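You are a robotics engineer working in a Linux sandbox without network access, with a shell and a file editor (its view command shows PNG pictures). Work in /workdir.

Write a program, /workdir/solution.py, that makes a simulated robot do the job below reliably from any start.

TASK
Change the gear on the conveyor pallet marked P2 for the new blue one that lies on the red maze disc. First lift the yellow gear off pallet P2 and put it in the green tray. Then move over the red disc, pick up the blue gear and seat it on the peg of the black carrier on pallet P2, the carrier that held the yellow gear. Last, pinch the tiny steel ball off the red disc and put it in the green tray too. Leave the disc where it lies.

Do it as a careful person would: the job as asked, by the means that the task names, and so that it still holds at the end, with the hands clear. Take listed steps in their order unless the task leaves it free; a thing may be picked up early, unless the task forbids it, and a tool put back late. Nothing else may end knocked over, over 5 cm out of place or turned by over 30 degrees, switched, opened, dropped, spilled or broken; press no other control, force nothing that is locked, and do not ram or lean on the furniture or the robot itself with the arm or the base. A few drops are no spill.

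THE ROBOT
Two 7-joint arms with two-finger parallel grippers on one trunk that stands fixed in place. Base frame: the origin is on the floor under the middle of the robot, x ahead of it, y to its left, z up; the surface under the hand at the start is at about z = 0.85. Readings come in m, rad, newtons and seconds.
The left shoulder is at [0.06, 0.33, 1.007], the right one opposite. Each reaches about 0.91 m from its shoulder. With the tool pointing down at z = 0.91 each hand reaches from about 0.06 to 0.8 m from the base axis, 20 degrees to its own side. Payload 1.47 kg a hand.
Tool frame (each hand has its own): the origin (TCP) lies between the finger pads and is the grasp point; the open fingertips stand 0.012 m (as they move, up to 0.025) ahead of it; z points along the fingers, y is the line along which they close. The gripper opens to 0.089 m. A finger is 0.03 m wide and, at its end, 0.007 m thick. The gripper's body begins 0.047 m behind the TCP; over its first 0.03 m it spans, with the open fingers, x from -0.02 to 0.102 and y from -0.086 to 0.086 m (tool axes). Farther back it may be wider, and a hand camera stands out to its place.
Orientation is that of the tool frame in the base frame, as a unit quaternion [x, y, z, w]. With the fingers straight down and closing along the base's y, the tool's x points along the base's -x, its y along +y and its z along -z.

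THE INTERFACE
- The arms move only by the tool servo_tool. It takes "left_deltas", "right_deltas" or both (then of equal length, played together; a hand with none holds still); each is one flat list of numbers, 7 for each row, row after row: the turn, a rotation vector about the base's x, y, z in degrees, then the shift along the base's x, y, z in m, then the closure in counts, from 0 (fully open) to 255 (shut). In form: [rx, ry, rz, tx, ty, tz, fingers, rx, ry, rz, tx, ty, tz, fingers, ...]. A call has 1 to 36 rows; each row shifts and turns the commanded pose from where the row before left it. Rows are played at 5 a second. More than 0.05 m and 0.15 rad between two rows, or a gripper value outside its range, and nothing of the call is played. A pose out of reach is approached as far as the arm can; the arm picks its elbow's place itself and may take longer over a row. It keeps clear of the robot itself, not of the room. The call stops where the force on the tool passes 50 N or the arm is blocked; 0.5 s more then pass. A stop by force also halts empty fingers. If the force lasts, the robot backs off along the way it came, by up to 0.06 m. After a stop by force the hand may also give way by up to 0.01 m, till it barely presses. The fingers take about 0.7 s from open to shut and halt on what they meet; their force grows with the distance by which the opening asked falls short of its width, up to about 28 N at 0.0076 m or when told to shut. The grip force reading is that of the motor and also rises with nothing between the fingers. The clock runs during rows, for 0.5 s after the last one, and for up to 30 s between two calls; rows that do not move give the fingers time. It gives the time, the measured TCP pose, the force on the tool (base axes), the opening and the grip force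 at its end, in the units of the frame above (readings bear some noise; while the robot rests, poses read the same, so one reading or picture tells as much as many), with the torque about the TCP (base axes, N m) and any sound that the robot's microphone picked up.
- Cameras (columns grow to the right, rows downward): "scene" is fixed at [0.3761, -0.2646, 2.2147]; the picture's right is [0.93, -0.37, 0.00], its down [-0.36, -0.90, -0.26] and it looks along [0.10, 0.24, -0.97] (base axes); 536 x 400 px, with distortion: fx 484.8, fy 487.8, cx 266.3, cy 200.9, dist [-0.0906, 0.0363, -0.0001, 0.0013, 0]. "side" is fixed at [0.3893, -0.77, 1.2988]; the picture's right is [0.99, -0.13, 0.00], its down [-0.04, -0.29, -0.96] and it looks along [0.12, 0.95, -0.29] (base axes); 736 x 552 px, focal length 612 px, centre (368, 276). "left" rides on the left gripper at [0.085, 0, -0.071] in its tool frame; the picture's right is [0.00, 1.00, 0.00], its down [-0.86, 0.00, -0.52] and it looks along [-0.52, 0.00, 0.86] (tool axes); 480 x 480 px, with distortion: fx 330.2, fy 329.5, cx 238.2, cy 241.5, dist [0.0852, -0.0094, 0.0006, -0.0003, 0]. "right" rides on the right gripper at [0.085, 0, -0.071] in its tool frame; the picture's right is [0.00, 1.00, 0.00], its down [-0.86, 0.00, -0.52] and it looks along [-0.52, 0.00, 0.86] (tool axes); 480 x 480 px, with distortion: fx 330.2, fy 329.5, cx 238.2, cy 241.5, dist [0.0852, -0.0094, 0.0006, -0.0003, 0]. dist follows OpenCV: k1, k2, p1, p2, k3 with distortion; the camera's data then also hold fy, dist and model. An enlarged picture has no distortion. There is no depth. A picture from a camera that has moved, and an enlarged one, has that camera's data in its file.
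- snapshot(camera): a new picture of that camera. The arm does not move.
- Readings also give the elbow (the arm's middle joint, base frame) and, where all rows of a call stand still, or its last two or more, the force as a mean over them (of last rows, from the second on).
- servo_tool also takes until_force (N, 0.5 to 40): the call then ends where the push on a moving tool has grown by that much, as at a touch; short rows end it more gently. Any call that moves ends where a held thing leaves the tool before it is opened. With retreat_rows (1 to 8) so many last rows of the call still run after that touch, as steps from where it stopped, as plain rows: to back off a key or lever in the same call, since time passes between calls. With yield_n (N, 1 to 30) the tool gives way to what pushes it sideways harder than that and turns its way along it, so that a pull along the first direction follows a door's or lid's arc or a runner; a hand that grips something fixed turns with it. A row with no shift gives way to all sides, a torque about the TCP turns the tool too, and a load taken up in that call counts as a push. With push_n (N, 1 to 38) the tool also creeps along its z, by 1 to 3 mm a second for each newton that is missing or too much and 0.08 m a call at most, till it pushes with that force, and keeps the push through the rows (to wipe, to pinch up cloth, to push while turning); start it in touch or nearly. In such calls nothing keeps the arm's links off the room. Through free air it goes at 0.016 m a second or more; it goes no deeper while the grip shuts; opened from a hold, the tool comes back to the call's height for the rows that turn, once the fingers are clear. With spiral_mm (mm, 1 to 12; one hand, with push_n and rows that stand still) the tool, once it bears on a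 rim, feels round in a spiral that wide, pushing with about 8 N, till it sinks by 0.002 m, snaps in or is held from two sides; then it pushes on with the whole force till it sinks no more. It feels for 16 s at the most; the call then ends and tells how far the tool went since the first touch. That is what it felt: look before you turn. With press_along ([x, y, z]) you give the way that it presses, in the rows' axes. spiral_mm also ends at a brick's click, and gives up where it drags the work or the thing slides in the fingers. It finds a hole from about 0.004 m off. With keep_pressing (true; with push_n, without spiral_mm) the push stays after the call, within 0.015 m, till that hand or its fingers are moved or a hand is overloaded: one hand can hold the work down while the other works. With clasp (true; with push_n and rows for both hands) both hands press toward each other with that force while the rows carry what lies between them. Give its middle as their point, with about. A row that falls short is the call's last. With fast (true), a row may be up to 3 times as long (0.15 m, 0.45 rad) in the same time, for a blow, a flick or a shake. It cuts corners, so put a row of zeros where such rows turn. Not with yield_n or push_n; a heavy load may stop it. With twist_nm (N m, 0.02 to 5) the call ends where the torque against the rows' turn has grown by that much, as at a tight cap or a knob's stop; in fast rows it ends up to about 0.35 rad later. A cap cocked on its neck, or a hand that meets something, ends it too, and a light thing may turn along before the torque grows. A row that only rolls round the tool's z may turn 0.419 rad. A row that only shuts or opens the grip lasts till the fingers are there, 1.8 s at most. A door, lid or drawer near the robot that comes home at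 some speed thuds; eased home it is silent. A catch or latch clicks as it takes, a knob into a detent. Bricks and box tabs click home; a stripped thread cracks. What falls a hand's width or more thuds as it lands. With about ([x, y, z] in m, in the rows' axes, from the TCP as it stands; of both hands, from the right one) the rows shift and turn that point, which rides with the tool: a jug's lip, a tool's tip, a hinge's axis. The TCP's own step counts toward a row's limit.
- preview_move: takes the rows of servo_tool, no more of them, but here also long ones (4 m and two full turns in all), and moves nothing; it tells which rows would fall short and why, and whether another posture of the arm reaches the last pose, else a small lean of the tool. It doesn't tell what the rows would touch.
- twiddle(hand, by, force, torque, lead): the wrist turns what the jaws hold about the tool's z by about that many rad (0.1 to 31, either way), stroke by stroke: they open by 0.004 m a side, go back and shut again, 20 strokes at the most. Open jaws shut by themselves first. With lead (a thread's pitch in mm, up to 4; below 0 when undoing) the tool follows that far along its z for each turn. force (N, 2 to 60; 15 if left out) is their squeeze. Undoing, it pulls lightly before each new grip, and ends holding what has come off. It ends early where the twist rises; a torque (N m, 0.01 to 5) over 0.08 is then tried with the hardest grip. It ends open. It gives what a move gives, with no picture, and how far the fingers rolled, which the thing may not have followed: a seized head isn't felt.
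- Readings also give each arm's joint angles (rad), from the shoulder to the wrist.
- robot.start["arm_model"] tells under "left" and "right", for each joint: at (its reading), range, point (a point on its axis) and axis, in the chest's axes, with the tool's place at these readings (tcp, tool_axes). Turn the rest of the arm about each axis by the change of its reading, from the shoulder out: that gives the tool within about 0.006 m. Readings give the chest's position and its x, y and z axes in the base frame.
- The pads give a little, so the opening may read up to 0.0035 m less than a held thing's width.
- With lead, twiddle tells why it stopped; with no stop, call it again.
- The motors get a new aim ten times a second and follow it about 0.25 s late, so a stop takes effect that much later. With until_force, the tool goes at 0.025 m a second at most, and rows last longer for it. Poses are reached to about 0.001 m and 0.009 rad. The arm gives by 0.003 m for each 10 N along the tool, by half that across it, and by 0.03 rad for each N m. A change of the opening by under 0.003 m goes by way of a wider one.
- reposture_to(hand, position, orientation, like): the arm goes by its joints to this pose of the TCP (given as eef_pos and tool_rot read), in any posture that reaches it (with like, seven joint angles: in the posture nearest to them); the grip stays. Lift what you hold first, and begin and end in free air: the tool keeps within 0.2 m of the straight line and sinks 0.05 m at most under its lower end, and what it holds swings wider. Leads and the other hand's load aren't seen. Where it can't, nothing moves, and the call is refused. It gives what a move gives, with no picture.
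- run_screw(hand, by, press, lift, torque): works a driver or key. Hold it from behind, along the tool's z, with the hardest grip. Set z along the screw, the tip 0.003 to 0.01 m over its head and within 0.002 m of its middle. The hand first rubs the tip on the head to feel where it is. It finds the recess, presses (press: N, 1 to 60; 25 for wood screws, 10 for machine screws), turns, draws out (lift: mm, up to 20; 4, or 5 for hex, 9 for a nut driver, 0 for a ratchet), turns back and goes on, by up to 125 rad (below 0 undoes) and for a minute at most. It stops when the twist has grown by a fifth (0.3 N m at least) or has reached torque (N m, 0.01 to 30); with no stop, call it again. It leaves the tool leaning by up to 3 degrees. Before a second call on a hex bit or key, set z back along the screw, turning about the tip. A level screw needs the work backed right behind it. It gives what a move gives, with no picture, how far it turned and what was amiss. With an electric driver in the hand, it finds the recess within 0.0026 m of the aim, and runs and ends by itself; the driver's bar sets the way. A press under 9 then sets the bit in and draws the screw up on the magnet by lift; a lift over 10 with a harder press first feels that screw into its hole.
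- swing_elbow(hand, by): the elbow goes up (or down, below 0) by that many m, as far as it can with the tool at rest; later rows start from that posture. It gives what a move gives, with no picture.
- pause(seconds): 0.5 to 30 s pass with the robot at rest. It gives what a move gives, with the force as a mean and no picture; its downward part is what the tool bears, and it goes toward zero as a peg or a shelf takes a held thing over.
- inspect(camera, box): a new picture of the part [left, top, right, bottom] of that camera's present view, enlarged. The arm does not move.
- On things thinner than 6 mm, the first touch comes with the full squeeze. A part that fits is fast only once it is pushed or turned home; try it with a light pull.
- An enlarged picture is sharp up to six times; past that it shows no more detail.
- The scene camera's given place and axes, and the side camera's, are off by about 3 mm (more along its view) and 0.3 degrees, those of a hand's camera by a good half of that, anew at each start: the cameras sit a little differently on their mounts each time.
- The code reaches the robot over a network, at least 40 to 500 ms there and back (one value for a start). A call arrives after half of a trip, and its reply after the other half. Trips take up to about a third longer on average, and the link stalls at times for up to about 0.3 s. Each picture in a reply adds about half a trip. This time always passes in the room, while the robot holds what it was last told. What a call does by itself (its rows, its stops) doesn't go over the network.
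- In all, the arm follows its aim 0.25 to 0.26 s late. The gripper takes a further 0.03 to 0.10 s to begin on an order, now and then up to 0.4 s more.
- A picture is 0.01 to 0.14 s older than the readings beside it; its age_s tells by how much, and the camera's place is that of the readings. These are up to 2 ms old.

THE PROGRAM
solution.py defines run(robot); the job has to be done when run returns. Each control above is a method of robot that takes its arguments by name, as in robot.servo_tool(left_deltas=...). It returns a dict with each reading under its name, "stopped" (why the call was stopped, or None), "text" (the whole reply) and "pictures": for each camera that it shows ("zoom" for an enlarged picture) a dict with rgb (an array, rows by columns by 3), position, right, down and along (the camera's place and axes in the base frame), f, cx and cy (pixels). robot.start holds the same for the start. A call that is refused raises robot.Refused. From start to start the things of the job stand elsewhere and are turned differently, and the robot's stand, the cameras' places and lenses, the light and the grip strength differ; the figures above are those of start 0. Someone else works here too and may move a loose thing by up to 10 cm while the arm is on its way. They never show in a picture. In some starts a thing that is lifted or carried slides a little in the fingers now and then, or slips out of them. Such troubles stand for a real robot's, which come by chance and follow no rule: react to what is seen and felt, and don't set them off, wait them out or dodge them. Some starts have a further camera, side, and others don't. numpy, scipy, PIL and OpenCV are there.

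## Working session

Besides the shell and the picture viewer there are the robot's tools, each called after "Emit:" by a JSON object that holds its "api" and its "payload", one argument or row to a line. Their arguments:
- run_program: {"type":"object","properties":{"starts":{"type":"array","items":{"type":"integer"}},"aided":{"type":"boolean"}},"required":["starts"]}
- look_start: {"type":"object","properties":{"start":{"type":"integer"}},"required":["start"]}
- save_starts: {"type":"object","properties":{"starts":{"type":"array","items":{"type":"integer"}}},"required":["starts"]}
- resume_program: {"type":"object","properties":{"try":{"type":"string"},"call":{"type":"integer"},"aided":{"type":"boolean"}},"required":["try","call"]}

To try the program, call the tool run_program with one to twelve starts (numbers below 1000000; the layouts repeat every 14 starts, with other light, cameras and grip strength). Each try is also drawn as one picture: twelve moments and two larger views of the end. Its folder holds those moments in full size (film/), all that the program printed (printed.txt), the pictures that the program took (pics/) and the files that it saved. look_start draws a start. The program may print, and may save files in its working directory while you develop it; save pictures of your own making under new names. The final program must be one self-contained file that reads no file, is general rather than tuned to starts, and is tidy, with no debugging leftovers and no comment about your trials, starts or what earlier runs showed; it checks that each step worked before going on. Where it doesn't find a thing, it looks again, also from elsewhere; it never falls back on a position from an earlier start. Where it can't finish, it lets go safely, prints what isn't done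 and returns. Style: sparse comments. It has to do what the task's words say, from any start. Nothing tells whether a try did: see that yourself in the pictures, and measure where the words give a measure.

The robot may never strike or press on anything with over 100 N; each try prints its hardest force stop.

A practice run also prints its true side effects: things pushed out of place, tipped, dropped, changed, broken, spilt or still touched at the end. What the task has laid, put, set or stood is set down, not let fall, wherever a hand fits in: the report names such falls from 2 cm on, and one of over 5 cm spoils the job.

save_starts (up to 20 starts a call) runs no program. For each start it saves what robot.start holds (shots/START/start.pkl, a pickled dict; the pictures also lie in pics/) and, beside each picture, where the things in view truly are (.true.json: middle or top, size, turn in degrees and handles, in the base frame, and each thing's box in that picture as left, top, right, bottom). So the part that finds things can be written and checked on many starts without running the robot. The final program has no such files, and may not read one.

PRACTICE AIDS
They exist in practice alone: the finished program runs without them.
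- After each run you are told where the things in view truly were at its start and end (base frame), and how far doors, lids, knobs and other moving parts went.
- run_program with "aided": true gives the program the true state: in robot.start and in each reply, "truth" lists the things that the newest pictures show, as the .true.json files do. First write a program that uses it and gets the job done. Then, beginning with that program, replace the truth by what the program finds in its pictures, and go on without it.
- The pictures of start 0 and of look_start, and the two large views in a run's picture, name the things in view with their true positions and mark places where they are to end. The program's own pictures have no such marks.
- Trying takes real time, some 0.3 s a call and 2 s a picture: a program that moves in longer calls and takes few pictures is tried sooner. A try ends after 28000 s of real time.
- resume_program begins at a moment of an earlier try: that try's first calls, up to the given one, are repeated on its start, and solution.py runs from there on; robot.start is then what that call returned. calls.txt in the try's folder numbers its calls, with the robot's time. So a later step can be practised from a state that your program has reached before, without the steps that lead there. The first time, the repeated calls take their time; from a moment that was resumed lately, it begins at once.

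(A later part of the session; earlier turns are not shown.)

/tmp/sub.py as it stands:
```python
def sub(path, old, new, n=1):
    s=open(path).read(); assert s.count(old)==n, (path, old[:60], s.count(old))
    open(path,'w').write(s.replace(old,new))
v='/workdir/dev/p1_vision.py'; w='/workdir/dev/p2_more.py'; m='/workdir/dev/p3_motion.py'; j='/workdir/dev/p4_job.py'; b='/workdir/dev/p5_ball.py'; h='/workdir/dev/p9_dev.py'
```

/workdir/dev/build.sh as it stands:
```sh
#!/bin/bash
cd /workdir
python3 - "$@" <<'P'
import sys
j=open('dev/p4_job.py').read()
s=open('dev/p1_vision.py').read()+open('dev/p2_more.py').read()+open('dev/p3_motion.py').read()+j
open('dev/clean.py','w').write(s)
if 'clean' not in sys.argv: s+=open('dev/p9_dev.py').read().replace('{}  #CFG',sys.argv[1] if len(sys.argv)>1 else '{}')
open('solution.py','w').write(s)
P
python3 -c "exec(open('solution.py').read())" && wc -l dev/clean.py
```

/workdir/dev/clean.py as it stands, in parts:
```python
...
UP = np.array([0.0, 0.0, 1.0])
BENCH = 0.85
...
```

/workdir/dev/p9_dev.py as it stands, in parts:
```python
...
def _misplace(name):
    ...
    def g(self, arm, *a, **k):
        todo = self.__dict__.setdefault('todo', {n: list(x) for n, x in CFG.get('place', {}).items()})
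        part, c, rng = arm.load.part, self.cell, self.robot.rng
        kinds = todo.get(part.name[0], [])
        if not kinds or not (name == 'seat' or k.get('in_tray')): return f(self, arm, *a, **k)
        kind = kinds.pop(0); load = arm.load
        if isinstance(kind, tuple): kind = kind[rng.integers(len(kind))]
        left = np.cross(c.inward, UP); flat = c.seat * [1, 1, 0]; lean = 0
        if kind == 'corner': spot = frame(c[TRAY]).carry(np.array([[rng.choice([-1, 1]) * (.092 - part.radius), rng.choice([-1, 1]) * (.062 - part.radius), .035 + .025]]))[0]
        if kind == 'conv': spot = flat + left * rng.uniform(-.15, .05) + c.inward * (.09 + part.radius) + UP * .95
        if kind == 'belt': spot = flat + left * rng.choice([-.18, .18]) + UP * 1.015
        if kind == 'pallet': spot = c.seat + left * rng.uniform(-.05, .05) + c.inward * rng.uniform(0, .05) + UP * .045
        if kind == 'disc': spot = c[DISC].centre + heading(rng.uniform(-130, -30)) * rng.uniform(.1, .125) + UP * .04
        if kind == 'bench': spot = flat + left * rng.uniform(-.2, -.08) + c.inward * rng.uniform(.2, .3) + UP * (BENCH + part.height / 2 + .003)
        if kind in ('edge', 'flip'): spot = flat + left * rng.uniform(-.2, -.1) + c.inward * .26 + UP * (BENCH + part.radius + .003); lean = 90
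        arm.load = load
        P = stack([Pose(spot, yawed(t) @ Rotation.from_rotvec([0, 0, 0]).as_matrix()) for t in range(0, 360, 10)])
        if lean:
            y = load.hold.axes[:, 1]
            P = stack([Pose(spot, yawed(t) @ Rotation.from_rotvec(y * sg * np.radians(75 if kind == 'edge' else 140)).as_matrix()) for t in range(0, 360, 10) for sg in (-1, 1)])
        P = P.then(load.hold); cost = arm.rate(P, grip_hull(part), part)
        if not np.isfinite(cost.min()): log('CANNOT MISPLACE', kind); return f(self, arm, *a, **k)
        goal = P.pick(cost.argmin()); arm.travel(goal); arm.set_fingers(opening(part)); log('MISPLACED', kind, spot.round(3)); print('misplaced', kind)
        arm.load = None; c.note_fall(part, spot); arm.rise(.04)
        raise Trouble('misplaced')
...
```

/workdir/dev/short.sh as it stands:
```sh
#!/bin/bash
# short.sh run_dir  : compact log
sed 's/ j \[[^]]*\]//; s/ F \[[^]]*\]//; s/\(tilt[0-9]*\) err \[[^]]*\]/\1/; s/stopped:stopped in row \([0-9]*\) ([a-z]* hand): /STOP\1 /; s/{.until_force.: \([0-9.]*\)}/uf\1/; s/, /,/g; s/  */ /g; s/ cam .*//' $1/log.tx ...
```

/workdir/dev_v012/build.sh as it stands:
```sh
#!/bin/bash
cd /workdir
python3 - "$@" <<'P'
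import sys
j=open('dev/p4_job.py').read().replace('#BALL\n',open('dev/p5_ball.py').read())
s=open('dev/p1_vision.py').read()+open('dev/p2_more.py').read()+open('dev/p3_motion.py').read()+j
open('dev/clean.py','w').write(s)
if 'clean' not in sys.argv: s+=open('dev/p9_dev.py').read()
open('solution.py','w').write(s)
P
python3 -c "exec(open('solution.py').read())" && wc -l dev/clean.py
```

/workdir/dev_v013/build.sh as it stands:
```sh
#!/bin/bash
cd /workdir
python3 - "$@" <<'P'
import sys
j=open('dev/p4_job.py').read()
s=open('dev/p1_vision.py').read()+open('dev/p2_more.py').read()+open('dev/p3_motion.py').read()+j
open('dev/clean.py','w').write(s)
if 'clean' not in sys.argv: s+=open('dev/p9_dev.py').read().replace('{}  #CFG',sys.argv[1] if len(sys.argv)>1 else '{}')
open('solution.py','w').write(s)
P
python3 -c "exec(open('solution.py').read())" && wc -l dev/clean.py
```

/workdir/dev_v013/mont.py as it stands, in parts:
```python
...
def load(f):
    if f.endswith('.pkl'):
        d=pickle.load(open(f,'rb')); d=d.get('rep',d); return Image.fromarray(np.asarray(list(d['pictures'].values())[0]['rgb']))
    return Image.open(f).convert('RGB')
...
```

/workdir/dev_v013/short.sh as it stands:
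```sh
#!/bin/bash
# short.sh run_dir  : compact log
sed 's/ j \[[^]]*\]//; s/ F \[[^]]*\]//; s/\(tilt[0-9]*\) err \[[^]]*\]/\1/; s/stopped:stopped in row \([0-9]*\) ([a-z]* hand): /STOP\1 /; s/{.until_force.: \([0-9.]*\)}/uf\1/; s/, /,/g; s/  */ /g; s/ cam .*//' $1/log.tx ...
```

Emit:
{"api": "resume_program", "payload": {
  "try": "012_start17",
  "call": 125
}}

```text
start 17: the program ran to its end; ended at 232 s after 0 calls; force stops 1, the hardest at 50 N; side effects: gear blue was dropped, not set down; picture: runs/022_start17/film.png
truly, at the start (base frame, m): 9-tooth gear middle [0.783, -0.094, 1.026], turned -73.0 degrees; good tray top [0.471, 0.461, 0.854], turned 110.0 degrees; 12-tooth gear middle [0.51, -0.01, 0.892], turned -90.0 degrees; carrier top [0.782, -0.093, 1.008], turned -90.0 degrees; steel ball middle [0.449, 0.063, 0.878], turned -54.0 degrees; start button middle [0.402, -0.557, 0.918], slid to -0.0 (shut 0.0, open 0.004); stop button middle [0.402, -0.613, 0.918], slid to -0.0 (shut 0.0, open 0.004); mode switch middle [0.478, -0.562, 0.924], turned to 0.0 degrees (shut 0.0, open 90.0); loading stop switch middle [0.478, -0.628, 0.924], turned to 0.0 degrees (shut 0.0, open 90.0); jog button middle [0.402, -0.669, 0.918], slid to -0.0 (shut 0.0, open 0.004); inspection stop switch middle [0.478, -0.694, 0.924], turned to 0.0 degrees (shut 0.0, open 90.0); check button middle [0.402, -0.725, 0.918], slid to -0.0 (shut 0.0, open 0.004); passed-parts tray middle [0.471, 0.461, 0.885], turned 110.0 degrees
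truly, at the end (base frame, m): 9-tooth gear middle [0.533, 0.253, 0.868], turned -71.0 degrees; good tray top [0.466, 0.474, 0.854], turned 110.0 degrees; 12-tooth gear middle [0.646, -0.198, 0.868], turned -167.0 degrees; carrier top [0.783, -0.07, 1.008], turned -93.0 degrees; steel ball middle [0.457, 0.51, 0.858], turned 86.0 degrees; emergency stop middle [0.425, -0.865, 0.946], slid to 0.0 (shut 0.0, open 0.009); reset button middle [0.402, -0.781, 0.918], slid to -0.0 (shut 0.0, open 0.004); check button middle [0.402, -0.725, 0.918], slid to -0.0 (shut 0.0, open 0.004); jog button middle [0.402, -0.669, 0.918], slid to -0.0 (shut 0.0, open 0.004); ring light switch middle [0.478, -0.76, 0.924], turned to 0.0 degrees (shut 0.0, open 90.0); stop button middle [0.402, -0.613, 0.918], slid to -0.0 (shut 0.0, open 0.004); inspection stop switch middle [0.478, -0.694, 0.924], turned to 0.0 degrees (shut 0.0, open 90.0); passed-parts tray middle [0.466, 0.474, 0.885], turned 110.0 degrees; loading stop switch middle [0.478, -0.628, 0.924], turned to 0.0 degrees (shut 0.0, open 90.0); start button middle [0.402, -0.557, 0.918], slid to -0.0 (shut 0.0, open 0.004)
truly, parts that move: start button slides from 0 (shut) to 4 (open) mm: -0 at the start, -0 to -0 on the way, -0 at the end; stop button slides from 0 (shut) to 4 (open) mm: -0 at the start, -0 to -0 on the way, -0 at the end; mode switch turns from 0 (shut) to 90 (open) degrees: 0 at the start, 0 to 0 on the way, 0 at the end; loading stop switch turns from 0 (shut) to 90 (open) degrees: 0 at the start, 0 to 0 on the way, 0 at the end; jog button slides from 0 (shut) to 4 (open) mm: -0 at the start, -0 to -0 on the way, -0 at the end; inspection stop switch turns from 0 (shut) to 90 (open) degrees: 0 at the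 start, 0 to 0 on the way, 0 at the end; check button slides from 0 (shut) to 4 (open) mm: -0 at the start, -0 to -0 on the way, -0 at the end; ring light switch turns from 0 (shut) to 90 (open) degrees: 0 at the start, 0 to 0 on the way, 0 at the end
```

Emit:
{"api": "resume_program", "payload": {
  "try": "019_start40",
  "call": 24
}}

```text
start 40: the program ran to its end; ended at 57 s after 0 calls; force stops 0; side effects: gear yellow was dropped, not set down; 9-tooth gear was let fall 19 cm into its place; picture: runs/023_start40/film.png
truly, at the start (base frame, m): 9-tooth gear middle [0.683, -0.144, 1.026], turned -73.0 degrees; good tray top [0.395, 0.304, 0.854], turned -10.0 degrees; 12-tooth gear middle [0.41, -0.06, 0.892], turned -90.0 degrees; carrier top [0.682, -0.143, 1.008], turned -90.0 degrees; steel ball middle [0.475, -0.086, 0.878], turned -161.0 degrees; mode switch middle [0.378, -0.612, 0.924], turned to 0.0 degrees (shut 0.0, open 90.0); start button middle [0.302, -0.607, 0.918], slid to -0.0 (shut 0.0, open 0.004); loading stop switch middle [0.378, -0.678, 0.924], turned to 0.0 degrees (shut 0.0, open 90.0); stop button middle [0.302, -0.663, 0.918], slid to -0.0 (shut 0.0, open 0.004); inspection stop switch middle [0.378, -0.744, 0.924], turned to 0.0 degrees (shut 0.0, open 90.0); jog button middle [0.302, -0.719, 0.918], slid to -0.0 (shut 0.0, open 0.004); check button middle [0.302, -0.775, 0.918], slid to -0.0 (shut 0.0, open 0.004); ring light switch middle [0.378, -0.81, 0.924], turned to 0.0 degrees (shut 0.0, open 90.0); passed-parts tray middle [0.395, 0.304, 0.885], turned -10.0 degrees; speed dial middle [0.462, -0.832, 0.924], turned to 90.0 degrees (shut 0.0, open 180.0); reset button middle [0.302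, -0.831, 0.918], slid to -0.0 (shut 0.0, open 0.004)
truly, at the end (base frame, m): 9-tooth gear middle [0.563, -0.103, 0.868], turned -85.0 degrees; good tray top [0.395, 0.304, 0.854], turned -10.0 degrees; 12-tooth gear middle [0.41, -0.06, 0.892], turned -90.0 degrees; carrier top [0.682, -0.144, 1.008], turned -90.0 degrees; steel ball middle [0.475, -0.086, 0.878], turned -161.0 degrees; maze disc middle [0.39, -0.06, 0.862], turned -90.0 degrees; conveyor pallet middle [0.682, -0.143, 0.995], turned -90.0 degrees; gear carrier middle [0.682, -0.144, 1.016], turned -90.0 degrees; 10-tooth gear middle [0.31, 0.8, 0.868], turned 90.0 degrees; mode switch middle [0.378, -0.612, 0.924], turned to 0.0 degrees (shut 0.0, open 90.0)
truly, parts that move: mode switch turns from 0 (shut) to 90 (open) degrees: 0 at the start, 0 to 0 on the way, 0 at the end; start button slides from 0 (shut) to 4 (open) mm: -0 at the start, -0 to -0 on the way, -0 at the end; loading stop switch turns from 0 (shut) to 90 (open) degrees: 0 at the start, 0 to 0 on the way, 0 at the end; stop button slides from 0 (shut) to 4 (open) mm: -0 at the start, -0 to -0 on the way, -0 at the end; inspection stop switch turns from 0 (shut) to 90 (open) degrees: 0 at the start, 0 to 0 on the way, 0 at the end; jog button slides from 0 (shut) to 4 (open) mm: -0 at the start, -0 to -0 on the way, -0 at the end; check button slides from 0 (shut) to 4 (open) mm: -0 at the start, -0 to -0 on the way, -0 at the end; ring light switch turns from 0 (shut) to 90 (open) degrees: 0 at the start, 0 to 0 on the way, 0 at the end
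```

Emit:
{"api": "resume_program", "payload": {
  "try": "019_start40",
  "call": 52
}}

```text
start 40: the program ran to its end; ended at 123 s after 0 calls; force stops 1, the hardest at 50 N; side effects: gear yellow was dropped, not set down; 9-tooth gear was let fall 19 cm into its place; picture: runs/024_start40/film.png
truly, at the start (base frame, m): 9-tooth gear middle [0.683, -0.144, 1.026], turned -73.0 degrees; good tray top [0.395, 0.304, 0.854], turned -10.0 degrees; 12-tooth gear middle [0.41, -0.06, 0.892], turned -90.0 degrees; carrier top [0.682, -0.143, 1.008], turned -90.0 degrees; steel ball middle [0.475, -0.086, 0.878], turned -161.0 degrees; mode switch middle [0.378, -0.612, 0.924], turned to 0.0 degrees (shut 0.0, open 90.0); start button middle [0.302, -0.607, 0.918], slid to -0.0 (shut 0.0, open 0.004); loading stop switch middle [0.378, -0.678, 0.924], turned to 0.0 degrees (shut 0.0, open 90.0); stop button middle [0.302, -0.663, 0.918], slid to -0.0 (shut 0.0, open 0.004); inspection stop switch middle [0.378, -0.744, 0.924], turned to 0.0 degrees (shut 0.0, open 90.0); jog button middle [0.302, -0.719, 0.918], slid to -0.0 (shut 0.0, open 0.004); check button middle [0.302, -0.775, 0.918], slid to -0.0 (shut 0.0, open 0.004); ring light switch middle [0.378, -0.81, 0.924], turned to 0.0 degrees (shut 0.0, open 90.0); passed-parts tray middle [0.395, 0.304, 0.885], turned -10.0 degrees; speed dial middle [0.462, -0.832, 0.924], turned to 90.0 degrees (shut 0.0, open 180.0); reset button middle [0.302, -0.831, 0.918], slid to -0.0 (shut 0.0, open 0.004)
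truly, at the end (base frame, m): 9-tooth gear middle [0.562, -0.104, 0.868], turned -85.0 degrees; good tray top [0.395, 0.304, 0.854], turned -10.0 degrees; 12-tooth gear middle [0.41, -0.06, 0.892], turned -90.0 degrees; carrier top [0.682, -0.144, 1.008], turned -90.0 degrees; passed-parts tray middle [0.395, 0.304, 0.885], turned -10.0 degrees; conveyor pallet middle [0.683, 0.217, 0.995], turned -90.0 degrees; maze disc middle [0.39, -0.06, 0.862], turned -90.0 degrees; 10-tooth gear middle [0.31, 0.8, 0.868], turned 90.0 degrees
truly, parts that move: mode switch turns from 0 (shut) to 90 (open) degrees: 0 at the start, 0 to 0 on the way, 0 at the end; start button slides from 0 (shut) to 4 (open) mm: -0 at the start, -0 to -0 on the way, -0 at the end; loading stop switch turns from 0 (shut) to 90 (open) degrees: 0 at the start, 0 to 0 on the way, 0 at the end; stop button slides from 0 (shut) to 4 (open) mm: -0 at the start, -0 to -0 on the way, -0 at the end; inspection stop switch turns from 0 (shut) to 90 (open) degrees: 0 at the start, 0 to 0 on the way, 0 at the end; jog button slides from 0 (shut) to 4 (open) mm: -0 at the start, -0 to -0 on the way, -0 at the end; check button slides from 0 (shut) to 4 (open) mm: -0 at the start, -0 to -0 on the way, -0 at the end; ring light switch turns from 0 (shut) to 90 (open) degrees: 0 at the start, 0 to 0 on the way, 0 at the end
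```

```bash
cd /workdir && cat > solution.py <<'P'
import numpy as np
def run(robot):
    r=robot.start; p=np.array(r['right_eef_pos']); print(p, r['right_gripper_width'], r['right_grasp_force'])
    goal=np.array([0.4949,-0.1643,1.0767])
    way=[np.array([p[0],p[1],goal[2]])]; way+=list(np.linspace(way[0],goal,7)[1:])
    for q in way:
        r=robot.servo_tool(right_deltas=[0,0,0,*(q-p).tolist(),255]); p=np.array(r['right_eef_pos'])
        s=robot.snapshot(camera='right')
        t=[t for t in s['truth'] if t['name']=='9-tooth gear']
        print(r['time_s'],p,r['right_gripper_width'],r['right_grasp_force'],r['right_force'],r['stopped'],t and (np.round((np.array(t[0]['centre'])-p)*1e3,1),t[0].get('tilt')))
P
python3 - <<'P'
import pickle,glob
for s in ['019_start40','019_start41','019_start44','018_start42','017_start42']:
    out=[]
    for f in sorted(glob.glob(f'/workdir/runs/{s}/p*.pkl')):
        L=pickle.load(open(f,'rb'))['last']
        for h in ('left','right'):
            if L[h+'_grasp_force']>3: out.append((L[h+'_gripper_width'],L[h+'_grasp_force']))
    print(s,out)
P
```

```text
019_start40 [(0.0826, 27.8), (0.0826, 27.3), (0.0827, 27.9), (0.0827, 27.8), (0.0668, 28.3), (0.0668, 28.3), (0.0668, 27.5), (0.008, 28.1)]
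019_start41 [(0.0827, 27.7), (0.0829, 27.8), (0.0829, 28.0), (0.0669, 27.4), (0.0669, 27.8), (0.0669, 27.5), (0.008, 27.4)]
019_start44 [(0.0822, 27.9), (0.0822, 28.0), (0.0667, 28.3), (0.0668, 27.5), (0.0669, 27.7), (0.0669, 28.1), (0.0669, 27.4), (0.008, 27.7)]
018_start42 [(0.083, 27.2), (0.0824, 27.4), (0.0667, 27.3), (0.0667, 28.3), (0.0667, 27.0), (0.0081, 27.7)]
017_start42 [(0.0826, 28.5), (0.0826, 27.7), (0.0826, 27.8), (0.0667, 27.9), (0.0672, 28.2), (0.0672, 27.5), (0.0669, 27.6), (0.0669, 27.1), (0.0669, 28.0)]
```

Emit:
{"api": "resume_program", "payload": {
  "try": "019_start40",
  "call": 19,
  "aided": true
}}

```text
start 40: the program crashed; ended at 55 s after 11 calls; force stops 0; side effects: gear yellow tipped; gear yellow was dropped, not set down; 9-tooth gear was let fall 15 cm into its place; picture: runs/025_start40/film.png
truly, at the start (base frame, m): 9-tooth gear middle [0.683, -0.144, 1.026], turned -73.0 degrees; good tray top [0.395, 0.304, 0.854], turned -10.0 degrees; 12-tooth gear middle [0.41, -0.06, 0.892], turned -90.0 degrees; carrier top [0.682, -0.143, 1.008], turned -90.0 degrees; steel ball middle [0.475, -0.086, 0.878], turned -161.0 degrees; mode switch middle [0.378, -0.612, 0.924], turned to 0.0 degrees (shut 0.0, open 90.0); start button middle [0.302, -0.607, 0.918], slid to -0.0 (shut 0.0, open 0.004); loading stop switch middle [0.378, -0.678, 0.924], turned to 0.0 degrees (shut 0.0, open 90.0); stop button middle [0.302, -0.663, 0.918], slid to -0.0 (shut 0.0, open 0.004); inspection stop switch middle [0.378, -0.744, 0.924], turned to 0.0 degrees (shut 0.0, open 90.0); jog button middle [0.302, -0.719, 0.918], slid to -0.0 (shut 0.0, open 0.004); check button middle [0.302, -0.775, 0.918], slid to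 -0.0 (shut 0.0, open 0.004); ring light switch middle [0.378, -0.81, 0.924], turned to 0.0 degrees (shut 0.0, open 90.0); passed-parts tray middle [0.395, 0.304, 0.885], turned -10.0 degrees; speed dial middle [0.462, -0.832, 0.924], turned to 90.0 degrees (shut 0.0, open 180.0); reset button middle [0.302, -0.831, 0.918], slid to -0.0 (shut 0.0, open 0.004)
truly, at the end (base frame, m): 9-tooth gear middle [0.418, -0.112, 0.892], turned -113.0 degrees; good tray top [0.395, 0.304, 0.854], turned -10.0 degrees; 12-tooth gear middle [0.381, -0.037, 0.892], turned -99.0 degrees; carrier top [0.682, -0.144, 1.008], turned -90.0 degrees; steel ball middle [0.475, -0.086, 0.878], turned -161.0 degrees; gear carrier middle [0.682, -0.144, 1.016], turned -90.0 degrees; conveyor pallet middle [0.682, -0.143, 0.995], turned -90.0 degrees; maze disc middle [0.39, -0.06, 0.862], turned -90.0 degrees; right bend wheel middle [0.835, -0.435, 0.974], turned to 0.0 degrees (shut 0.0, open 360.0); conveyor pallet middle [0.683, 0.217, 0.995], turned -90.0 degrees; 10-tooth gear middle [0.31, 0.8, 0.868], turned 90.0 degrees
truly, parts that move: mode switch turns from 0 (shut) to 90 (open) degrees: 0 at the start, 0 to 0 on the way, 0 at the end; start button slides from 0 (shut) to 4 (open) mm: -0 at the start, -0 to -0 on the way, -0 at the end; loading stop switch turns from 0 (shut) to 90 (open) degrees: 0 at the start, 0 to 0 on the way, 0 at the end; stop button slides from 0 (shut) to 4 (open) mm: -0 at the start, -0 to -0 on the way, -0 at the end; inspection stop switch turns from 0 (shut) to 90 (open) degrees: 0 at the start, 0 to 0 on the way, 0 at the end; jog button slides from 0 (shut) to 4 (open) mm: -0 at the start, -0 to -0 on the way, -0 at the end; check button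 slides from 0 (shut) to 4 (open) mm: -0 at the start, -0 to -0 on the way, -0 at the end; ring light switch turns from 0 (shut) to 90 (open) degrees: 0 at the start, 0 to 0 on the way, 0 at the end
[ 0.6838 -0.1422  1.0624] 0.0825 27.7
50.1 [ 0.6843 -0.1447  1.0769] 0.0825 27.5 [0.4, -0.8, -0.9] None (array([-1.3, -2.3, -6.9]), 0)
51.4 [ 0.6494 -0.1448  1.0759] 0.0825 27.2 [0.2, -0.2, -0.5] None (array([-1.4, -2.2, -6.9]), 0)
52.7 [ 0.6225 -0.1501  1.0761] 0.0825 27.9 [-0.6, -0.4, -1.0] None (array([-1.5, -1.9, -8.1]), 0)
53.8 [ 0.5878 -0.1521  1.075 ] 0.0751 3.4 [0.1, -1.1, 0.0] None (array([ -65.8,   34.1, -143. ]), 164)
54.9 [ 0.5881 -0.1521  1.0761] 0.0 23.0 [0.2, -0.1, 1.2] stopped in row 1 (right hand): the held thing left the tool; the commanded pose is now the measured one (array([-170.1,   40.1, -184.1]), 180)
Traceback (most recent call last):
  File "solution.py", line 7, in run
    r=robot.servo_tool(right_deltas=[0,0,0,*(q-p).tolist(),255]); p=np.array(r['right_eef_pos'])
Refused: row 1 steps farther than a row can; nothing moved
```

```bash
cd /workdir && python3 - <<'P'
import re,glob
for f in sorted(glob.glob('runs/01[2-9]*/log.txt')):
    out=[]
    for l in open(f):
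        m=re.search(r'^ load .*hold \[([^\]]*)\] tilt ([\d.]+)',l)
        if m:
            h=eval(m[1]); s='(%.0f,%.0f|%.0f)'%(h[0],h[2],float(m[2]))
            if not out or out[-1]!=s: out.append(s)
        elif l.startswith('PLAN') and 'steel' not in l: out.append(' '+l.split()[1][0].upper()+':')
        elif 'slipped' in l: out.append('FELL')
        elif 'FORCED' in l: out.append('forced')
        elif 'MISPLACED' in l: out.append('mis')
    print(f.split('/')[1],''.join(out)[:230])
P
```

```text
012_start13  Y:(-4,10|23) B:(-6,14|23)(-6,14|22)
012_start14  Y:(-3,10|22)(-5,15|22) B:(-7,13|30)
012_start15  Y:(-4,11|22) B:(-13,19|26)
012_start16  Y:(-6,9|30)(-7,12|30) B:(-9,14|30)(-10,14|28)
012_start17  Y:FELL Y:FELL Y:(-1,8|12)(-4,13|12) B:FELL B:(-10,13|38)(-12,12|33)
012_start18  Y:FELL Y:FELL Y:(-4,8|12)(-3,8|12) B:(-10,14|25)(-10,13|25)
012_start19  Y:(-3,9|22)(-4,9|22) B:(-6,15|22)
012_start20  Y:FELL
012_start21  Y:(-10,17|31)(-9,17|31) Y:FELL Y:(-2,8|12) B:(-8,14|29)(-7,13|29)
012_start22  Y:(-0,18|0)(-0,24|1) B:(-4,16|12)(-7,18|11)
012_start4  Y:(-11,17|30) Y:FELL
012_start8  Y:(-0,7|0)(-0,6|0)(-0,7|0) B:(-3,14|12)
013_start18  Y:FELL Y:(0,6|1) B:(-13,24|18)(-13,23|18) B:(-12,21|17) B:(-11,13|23)(-12,12|23)
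013_start20  Y:(-5,9|30) Y:(-7,21|12) B:(-8,14|30)(-13,27|17) B:(-17,31|6)(-18,31|5) B:FELL B:(-10,12|38)(-11,12|35)
013_start23  Y:(-2,8|12) B:(-3,14|11)(-2,14|12)
013_start24  Y:(-6,10|30) Y:(-5,10|22) B:(-9,14|30)(-9,14|29)
013_start4  Y:(-5,10|30) Y:(-3,10|22) B:(-9,13|30)(-9,12|30)
013_start8  Y:(-3,8|12) B:(-4,14|12)(-3,13|12)
014_start25  Y:FELL Y: Y: Y: Y: Y: Y: Y: Y: Y: Y: Y:
014_start26  Y:(-7,18|24) B: B:forcedFELL
014_start27  Y:FELL Y:forcedFELL Y:(-2,10|12) B:(-9,24|9) B:
014_start28  Y:(-5,12|22) B:forcedFELL B: B: B: B: B: B: B: B: B: B: B:
014_start29  Y:(-1,6|22) B:(-3,11|22)
014_start30  Y:forcedFELL
014_start31  Y:(-4,7|37) Y:(-3,9|12) B:(-8,11|38)forcedFELL B:(-17,12|39)(-19,10|36)
014_start32  Y:forcedFELL Y:forcedFELL Y: Y: Y: Y: Y: Y: Y: Y: Y: Y:
015_start28  Y:(-4,7|22)mis Y: Y: Y:(-0,6|12)FELL Y:FELL Y:(-0,4|12)(-2,9|11) B:(-6,9|30)mis B:(-5,11|30)mis B:(-8,11|48)(-9,12|45)(-8,12|44)
015_start29  Y:(-2,6|22)mis Y: Y:(-1,6|22)(-1,5|22) B:(-3,10|22)mis B:(-4,10|30)mis B:(-7,8|48)(-8,7|49)(-8,8|49)
015_start33  Y:(-3,7|22)mis Y: Y:(-1,4|12)mis Y:(-0,5|13)(-1,4|13) B:(-4,10|22)mis B:(-4,11|22)(-4,10|22)
015_start36  Y:(-1,5|13)(-1,4|13) Y:(-0,4|13)mis Y:(-0,4|13)(-5,14|12)(-6,17|12) Y:(-1,5|12) B:(-4,10|12)mis B: B:(-8,9|38)mis B:(-6,11|30)(-8,9|29)(-8,10|29)
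017_start37  Y:(-1,3|12) B:(-2,10|12)(-1,10|12)forcedFELL
017_start38  Y:(-3,7|30) Y:(-2,4|12) B:(-6,11|30)(-7,11|30)
017_start39  Y:(-3,6|22)(-5,10|23) B:(-6,10|30)(-9,9|27)(-9,9|28)forcedFELL
017_start42  Y:(-8,20|21)(-12,28|21)(-11,27|21) B:(-6,10|30)(-14,16|15)(-14,17|16) B:(-5,10|22)(-5,9|22)forcedFELL
018_start37  Y:(-0,2|12) B:(-2,9|12)(-1,9|12)forcedFELL
018_start39  Y:(-7,17|19)(-6,18|19) B:(-6,10|30)(-8,9|28)(-8,10|28)forcedFELL
018_start42  Y:(-3,7|22)(-6,11|23) B: B:(-6,11|30)(-10,10|28)(-10,9|28)
019_start40  Y:(-4,6|22)FELL Y:(-4,16|22)FELL Y:(-3,5|22)(-2,4|22) B:(-2,10|22)
019_start41  Y:(-1,5|23)(-8,23|24) B:(-4,10|22)(-3,10|22)(-4,9|22)
019_start43  Y:(-2,6|23)mis Y:(-1,4|12) B:(-6,11|30)mis B:(-6,11|30)(-6,10|30)
019_start44  Y:(-3,4|23)(-4,10|23) B:(-7,11|30)mis B:(-5,10|30)FELL B:(-5,10|30)(-9,9|28)(-9,9|27)
019_start47  Y:(-2,6|23)(-9,20|25)(-10,20|25) B:(-5,10|22)mis B:(-9,9|49)(-12,8|45)
```

```bash
cd /workdir && grep -E "truth (9|12)-tooth.*tilt (1[0-9][0-9]|[6-9][0-9])" runs/*/log.txt | awk '{print $1,$3,$NF}' | uniq -c | head -40; python3 - <<'P'
exec(open('/tmp/sub.py').read())
sub(h,"        if kind in ('edge', 'flip'):","        if kind in ('high', 'low'): spot = flat + left * -.2 + c.inward * .25 + UP * (BENCH + part.height / 2 + (.19 if kind == 'high' else .06))\n        if kind in ('edge', 'flip'):")
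P
dev/build.sh "{'place':{'y':['high'],'b':['low','low']},'seed':2}"
```

```text
      2 runs/012_start4/log.txt: 9-tooth 90
      1 runs/014_start25/log.txt: 9-tooth 169
      1 runs/014_start26/log.txt: 12-tooth 180
      1 runs/014_start27/log.txt: 12-tooth 90
      1 runs/014_start30/log.txt: 9-tooth 93
      2 runs/014_start30/log.txt: 9-tooth 90
      1 runs/014_start32/log.txt: 9-tooth 90
      1 runs/015_start28/log.txt: 12-tooth 80
      2 runs/015_start28/log.txt: 12-tooth 90
      1 runs/015_start29/log.txt: 12-tooth 75
      2 runs/015_start29/log.txt: 12-tooth 90
1336 dev/clean.py
```

Emit:
{"api": "run_program", "payload": {
  "starts": [43],
  "aided": true
}}

```text
start 43: the program ran to its end; ended at 275 s after 141 calls; force stops 0; side effects: none; picture: runs/026_start43/film.png
truly, at the start (base frame, m): 9-tooth gear middle [0.733, -0.194, 1.026], turned -73.0 degrees; good tray top [0.536, 0.146, 0.854], turned 18.0 degrees; 12-tooth gear middle [0.46, -0.11, 0.892], turned -90.0 degrees; carrier top [0.732, -0.193, 1.008], turned -90.0 degrees; steel ball middle [0.38, -0.087, 0.878], turned 42.0 degrees; maze disc middle [0.44, -0.11, 0.862], turned -90.0 degrees; passed-parts tray middle [0.536, 0.146, 0.885], turned 18.0 degrees; gear carrier middle [0.732, -0.193, 1.015], turned -90.0 degrees; conveyor pallet middle [0.732, -0.193, 0.995], turned -90.0 degrees
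truly, at the end (base frame, m): 9-tooth gear middle [0.544, 0.155, 0.872], turned -30.0 degrees; good tray top [0.536, 0.146, 0.854], turned 18.0 degrees; 12-tooth gear middle [0.733, -0.194, 1.026], turned -100.0 degrees; carrier top [0.732, -0.193, 1.008], turned -90.0 degrees; steel ball middle [0.483, 0.128, 0.858], turned 113.0 degrees; start button middle [0.352, -0.657, 0.918], slid to -0.0 (shut 0.0, open 0.004); stop button middle [0.352, -0.713, 0.918], slid to -0.0 (shut 0.0, open 0.004); mode switch middle [0.428, -0.662, 0.924], turned to 0.0 degrees (shut 0.0, open 90.0); jog button middle [0.352, -0.769, 0.918], slid to -0.0 (shut 0.0, open 0.004); loading stop switch middle [0.428, -0.728, 0.924], turned to 0.0 degrees (shut 0.0, open 90.0); check button middle [0.352, -0.825, 0.918], slid to -0.0 (shut 0.0, open 0.004); 10-tooth gear middle [0.36, 0.75, 0.868], turned 90.0 degrees; inspection stop switch middle [0.428, -0.794, 0.924], turned to 0.0 degrees (shut 0.0, open 90.0); reset button middle [0.352, -0.881, 0.918], slid to -0.0 (shut 0.0, open 0.004)
truly, parts that move: start button slides from 0 (shut) to 4 (open) mm: -0 at the start, -0 to -0 on the way, -0 at the end; stop button slides from 0 (shut) to 4 (open) mm: -0 at the start, -0 to -0 on the way, -0 at the end; mode switch turns from 0 (shut) to 90 (open) degrees: 0 at the start, 0 to 0 on the way, 0 at the end; jog button slides from 0 (shut) to 4 (open) mm: -0 at the start, -0 to -0 on the way, -0 at the end; loading stop switch turns from 0 (shut) to 90 (open) degrees: 0 at the start, 0 to 0 on the way, 0 at the end; check button slides from 0 (shut) to 4 (open) mm: -0 at the start, -0 to -0 on the way, -0 at the end; inspection stop switch turns from 0 (shut) to 90 (open) degrees: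 0 at the start, 0 to 0 on the way, 0 at the end; reset button slides from 0 (shut) to 4 (open) mm: -0 at the start, -0 to -0 on the way, -0 at the end
misplaced high
Setback: misplaced
misplaced low
Setback: misplaced
misplaced low
Setback: misplaced
end 274.6 pictures 44
```

```bash
cd /workdir && python3 - <<'P'
exec(open('/tmp/sub.py').read())
sub(h,"        if kind in ('edge', 'flip'):","        if kind == 'hiconv': spot = flat + left * -.15 + c.inward * .14 + UP * 1.05\n        if kind in ('edge', 'flip'):")
P
dev/build.sh "{'place':{'y':['hiconv']},'seed':2}"
```

```text
1336 dev/clean.py
```

Emit:
{"api": "run_program", "payload": {
  "starts": [43,40],
  "aided": true
}}

```text
start 43: the program ran to its end; ended at 231 s after 114 calls; force stops 0; side effects: none; picture: runs/027_start43/film.png
truly, at the start (base frame, m): 9-tooth gear middle [0.733, -0.194, 1.026], turned -73.0 degrees; good tray top [0.536, 0.146, 0.854], turned 18.0 degrees; 12-tooth gear middle [0.46, -0.11, 0.892], turned -90.0 degrees; carrier top [0.732, -0.193, 1.008], turned -90.0 degrees; steel ball middle [0.38, -0.087, 0.878], turned 42.0 degrees; maze disc middle [0.44, -0.11, 0.862], turned -90.0 degrees; passed-parts tray middle [0.536, 0.146, 0.885], turned 18.0 degrees; gear carrier middle [0.732, -0.193, 1.015], turned -90.0 degrees; conveyor pallet middle [0.732, -0.193, 0.995], turned -90.0 degrees
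truly, at the end (base frame, m): 9-tooth gear middle [0.545, 0.156, 0.872], turned -20.0 degrees; good tray top [0.536, 0.145, 0.854], turned 18.0 degrees; 12-tooth gear middle [0.732, -0.194, 1.026], turned -100.0 degrees; carrier top [0.732, -0.193, 1.008], turned -90.0 degrees; steel ball middle [0.483, 0.128, 0.858], turned 113.0 degrees; start button middle [0.352, -0.657, 0.918], slid to -0.0 (shut 0.0, open 0.004); stop button middle [0.352, -0.713, 0.918], slid to -0.0 (shut 0.0, open 0.004); mode switch middle [0.428, -0.662, 0.924], turned to 0.0 degrees (shut 0.0, open 90.0); jog button middle [0.352, -0.769, 0.918], slid to -0.0 (shut 0.0, open 0.004); loading stop switch middle [0.428, -0.728, 0.924], turned to 0.0 degrees (shut 0.0, open 90.0); check button middle [0.352, -0.825, 0.918], slid to -0.0 (shut 0.0, open 0.004); 10-tooth gear middle [0.36, 0.75, 0.868], turned 90.0 degrees; inspection stop switch middle [0.428, -0.794, 0.924], turned to 0.0 degrees (shut 0.0, open 90.0); reset button middle [0.352, -0.881, 0.918], slid to -0.0 (shut 0.0, open 0.004)
truly, parts that move: start button slides from 0 (shut) to 4 (open) mm: -0 at the start, -0 to -0 on the way, -0 at the end; stop button slides from 0 (shut) to 4 (open) mm: -0 at the start, -0 to -0 on the way, -0 at the end; mode switch turns from 0 (shut) to 90 (open) degrees: 0 at the start, 0 to 0 on the way, 0 at the end; jog button slides from 0 (shut) to 4 (open) mm: -0 at the start, -0 to -0 on the way, -0 at the end; loading stop switch turns from 0 (shut) to 90 (open) degrees: 0 at the start, 0 to 0 on the way, 0 at the end; check button slides from 0 (shut) to 4 (open) mm: -0 at the start, -0 to -0 on the way, -0 at the end; inspection stop switch turns from 0 (shut) to 90 (open) degrees: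 0 at the start, 0 to 0 on the way, 0 at the end; reset button slides from 0 (shut) to 4 (open) mm: -0 at the start, -0 to -0 on the way, -0 at the end
misplaced hiconv
Setback: misplaced
end 230.6 pictures 35

start 40: the program ran to its end; ended at 92 s after 46 calls; force stops 0; side effects: gear yellow was dropped, not set down; 9-tooth gear was let fall 16 cm into its place; picture: runs/027_start40/film.png
truly, at the start (base frame, m): 9-tooth gear middle [0.683, -0.144, 1.026], turned -73.0 degrees; good tray top [0.395, 0.304, 0.854], turned -10.0 degrees; 12-tooth gear middle [0.41, -0.06, 0.892], turned -90.0 degrees; carrier top [0.682, -0.143, 1.008], turned -90.0 degrees; steel ball middle [0.475, -0.086, 0.878], turned -161.0 degrees; mode switch middle [0.378, -0.612, 0.924], turned to 0.0 degrees (shut 0.0, open 90.0); start button middle [0.302, -0.607, 0.918], slid to -0.0 (shut 0.0, open 0.004); loading stop switch middle [0.378, -0.678, 0.924], turned to 0.0 degrees (shut 0.0, open 90.0); stop button middle [0.302, -0.663, 0.918], slid to -0.0 (shut 0.0, open 0.004); inspection stop switch middle [0.378, -0.744, 0.924], turned to 0.0 degrees (shut 0.0, open 90.0); jog button middle [0.302, -0.719, 0.918], slid to -0.0 (shut 0.0, open 0.004); check button middle [0.302, -0.775, 0.918], slid to -0.0 (shut 0.0, open 0.004); ring light switch middle [0.378, -0.81, 0.924], turned to 0.0 degrees (shut 0.0, open 90.0); passed-parts tray middle [0.395, 0.304, 0.885], turned -10.0 degrees; speed dial middle [0.462, -0.832, 0.924], turned to 90.0 degrees (shut 0.0, open 180.0); reset button middle [0.302, -0.831, 0.918], slid to -0.0 (shut 0.0, open 0.004)
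truly, at the end (base frame, m): 9-tooth gear middle [0.579, -0.383, 0.868], turned -111.0 degrees; good tray top [0.395, 0.304, 0.854], turned -10.0 degrees; 12-tooth gear middle [0.41, -0.06, 0.892], turned -90.0 degrees; carrier top [0.682, -0.143, 1.008], turned -90.0 degrees; steel ball middle [0.475, -0.086, 0.878], turned -161.0 degrees; start button middle [0.302, -0.607, 0.918], slid to -0.0 (shut 0.0, open 0.004); stop button middle [0.302, -0.663, 0.918], slid to -0.0 (shut 0.0, open 0.004); mode switch middle [0.378, -0.612, 0.924], turned to 0.0 degrees (shut 0.0, open 90.0); jog button middle [0.302, -0.719, 0.918], slid to -0.0 (shut 0.0, open 0.004); loading stop switch middle [0.378, -0.678, 0.924], turned to 0.0 degrees (shut 0.0, open 90.0); check button middle [0.302, -0.775, 0.918], slid to -0.0 (shut 0.0, open 0.004); inspection stop switch middle [0.378, -0.744, 0.924], turned to 0.0 degrees (shut 0.0, open 90.0); reset button middle [0.302, -0.831, 0.918], slid to -0.0 (shut 0.0, open 0.004); ring light switch middle [0.378, -0.81, 0.924], turned to 0.0 degrees (shut 0.0, open 90.0); 10-tooth gear middle [0.31, 0.8, 0.868], turned 90.0 degrees; emergency stop middle [0.325, -0.915, 0.946], slid to 0.0 (shut 0.0, open 0.009)
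truly, parts that move: mode switch turns from 0 (shut) to 90 (open) degrees: 0 at the start, 0 to 0 on the way, 0 at the end; start button slides from 0 (shut) to 4 (open) mm: -0 at the start, -0 to -0 on the way, -0 at the end; loading stop switch turns from 0 (shut) to 90 (open) degrees: 0 at the start, 0 to 0 on the way, 0 at the end; stop button slides from 0 (shut) to 4 (open) mm: -0 at the start, -0 to -0 on the way, -0 at the end; inspection stop switch turns from 0 (shut) to 90 (open) degrees: 0 at the start, 0 to 0 on the way, 0 at the end; jog button slides from 0 (shut) to 4 (open) mm: -0 at the start, -0 to -0 on the way, -0 at the end; check button slides from 0 (shut) to 4 (open) mm: -0 at the start, -0 to -0 on the way, -0 at the end; ring light switch turns from 0 (shut) to 90 (open) degrees: 0 at the start, 0 to 0 on the way, 0 at the end
misplaced hiconv
Setback: misplaced
Setback: no hand can get at the yellow gear
Setback: no hand can get at the yellow gear
Setback: no hand can get at the yellow gear
Setback: no hand can get at the yellow gear
Setback: no hand can get at the yellow gear
Setback: no hand can get at the yellow gear
Setback: no hand can get at the yellow gear
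Setback: no hand can get at the yellow gear
Setback: no hand can get at the yellow gear
Setback: no hand can get at the yellow gear
Setback: no hand can get at the yellow gear
Not done: put the yellow gear in the tray; seat the blue gear on the peg; put the steel ball in the tray; check the result with the hands clear
end 92.0 pictures 18
```

```bash
cd /workdir && dev/short.sh runs/027_start40 | sed -n '22,48p'; echo; dev/short.sh runs/027_start43 | sed -n '22,46p'
```

```text
 #18 t48.7 r 1r [0.6836,-0.1428,1.0338] az37 tilt22 w 0.083 
 truth 9-tooth gear [0.682,-0.144,1.055] tilt 0
 #19 t50.8 r 7r [0.6826,-0.1424,1.0619] az37 tilt22 w 0.083 uf20
 load [0.683,-0.143,1.054] err [0.6,1.2,-0.5] hold [-3.1,0.3,6.8] tilt 21.9
 truth 9-tooth gear [0.542,-0.297,1.045] tilt 0
 #21 t55.7 r 17r [0.5432,-0.2963,1.0574] az10 tilt22 w 0.0826 
 truth 9-tooth gear [0.585,-0.385,0.885] tilt 25
 #22 t56.7 r 1r [0.5433,-0.296,1.0573] az10 tilt22 w 0.0888 heard:thud
MISPLACED hiconv [ 0.543 -0.294 1.05 ]
 truth 9-tooth gear [0.579,-0.383,0.868] tilt 0
 #23 t59.2 r 9r [0.5432,-0.2953,1.0986] az10 tilt22 w 0.0888 uf20
TROUBLE misplaced
 #24 t61.0 r 5r [0.499,-0.2984,0.9849] az4 tilt28 w 0.0888 
 see yellow gear True [0.58,-0.382,0.868] err [1.1,0.8,0.5] yaw 89 lean 0.0 sup 0.77 1.3s
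TROUBLE no hand can get at the yellow gear
 #26 t64.5 r 6r [0.5314,-0.3757,0.9848] az-6 tilt28 w 0.0888 
 see yellow gear True [0.58,-0.382,0.868] err [0.7,0.8,0.3] yaw 129 lean 0.0 sup 0.92 0.1s
TROUBLE no hand can get at the yellow gear
 #28 t67.0 r 7r [0.5361,-0.3777,0.9871] az-6 tilt28 w 0.0888 
 see yellow gear True [0.58,-0.382,0.868] err [1.0,0.7,0.3] yaw 129 lean 0.0 sup 0.92 0.2s
TROUBLE no hand can get at the yellow gear
 #30 t69.5 r 7r [0.535,-0.378,0.9809] az-5 tilt28 w 0.0888 
 see yellow gear True [0.58,-0.382,0.868] err [0.8,0.7,0.3] yaw 129 lean 0.0 sup 0.93 0.1s
TROUBLE no hand can get at the yellow gear
 #32 t72.3 r 8r [0.5343,-0.3783,0.9881] az-6 tilt28 w 0.0888 
 see yellow gear True [0.58,-0.382,0.868] err [0.6,0.7,0.1] yaw 129 lean 0.0 sup 0.92 0.1s
TROUBLE no hand can get at the yellow gear

 #18 t53.5 r 1r [0.7338,-0.1916,1.0323] az37 tilt22 w 0.0822 
 truth 9-tooth gear [0.733,-0.193,1.056] tilt 0
 #19 t55.7 r 7r [0.734,-0.1916,1.0619] az37 tilt22 w 0.0822 uf20
 load [0.734,-0.192,1.058] err [0.8,1.4,1.8] hold [-1.7,-0.1,3.7] tilt 22.4
 truth 9-tooth gear [0.594,-0.347,1.05] tilt 1
 #21 t61.8 r 20r [0.5961,-0.3458,1.0558] az-0 tilt22 w 0.0822 
 truth 9-tooth gear [0.589,-0.323,0.868] tilt 0
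 #22 t63.0 r 1r [0.5961,-0.3458,1.0561] az-0 tilt22 w 0.0885 heard:thud
MISPLACED hiconv [ 0.596 -0.345 1.05 ]
 #23 t65.5 r 9r [0.596,-0.3454,1.0955] az-0 tilt22 w 0.0885 uf20
TROUBLE misplaced
 #24 t67.0 r 4r [0.5511,-0.3443,0.9866] az-1 tilt28 w 0.0885 
 see yellow gear True [0.591,-0.322,0.87] err [1.6,0.7,1.9] yaw 10 lean 0.0 sup 0.93 0.2s
 #26 t69.0 r 1r [0.5512,-0.3445,0.9863] az-1 tilt28 w 0.0 
 #27 t71.2 r 7r [0.592,-0.3224,0.9504] az-15 tilt22 w 0.0 
 #28 t72.9 r 4r [0.5934,-0.3247,0.9348] az-15 tilt22 w 0.0 uf6
 #29 t74.4 r 3r [0.5928,-0.3219,0.923] az-15 tilt22 w 0.0 uf6
 #30 t75.3 r 1r [0.5939,-0.323,0.9247] az-15 tilt22 w 0.0 
 #31 t78.0 r 13r [0.5942,-0.3231,0.9112] az-15 tilt22 w 0.0 uf3 STOP10 the force on the tool change
 truth 9-tooth gear [0.537,-0.324,0.868] tilt 0
 #32 t82.0 r 16r [0.5348,-0.3232,0.9113] az-15 tilt22 w 0.0 uf12
 #33 t84.1 r 7r [0.534,-0.3232,0.9422] az-15 tilt22 w 0.0 uf20
DREW
 #34 t85.7 r 4r [0.5462,-0.3217,0.9868] az1 tilt28 w 0.0 
 #35 t87.2 r 1r [0.5461,-0.3217,0.9865] az1 tilt28 w 0.089 
```

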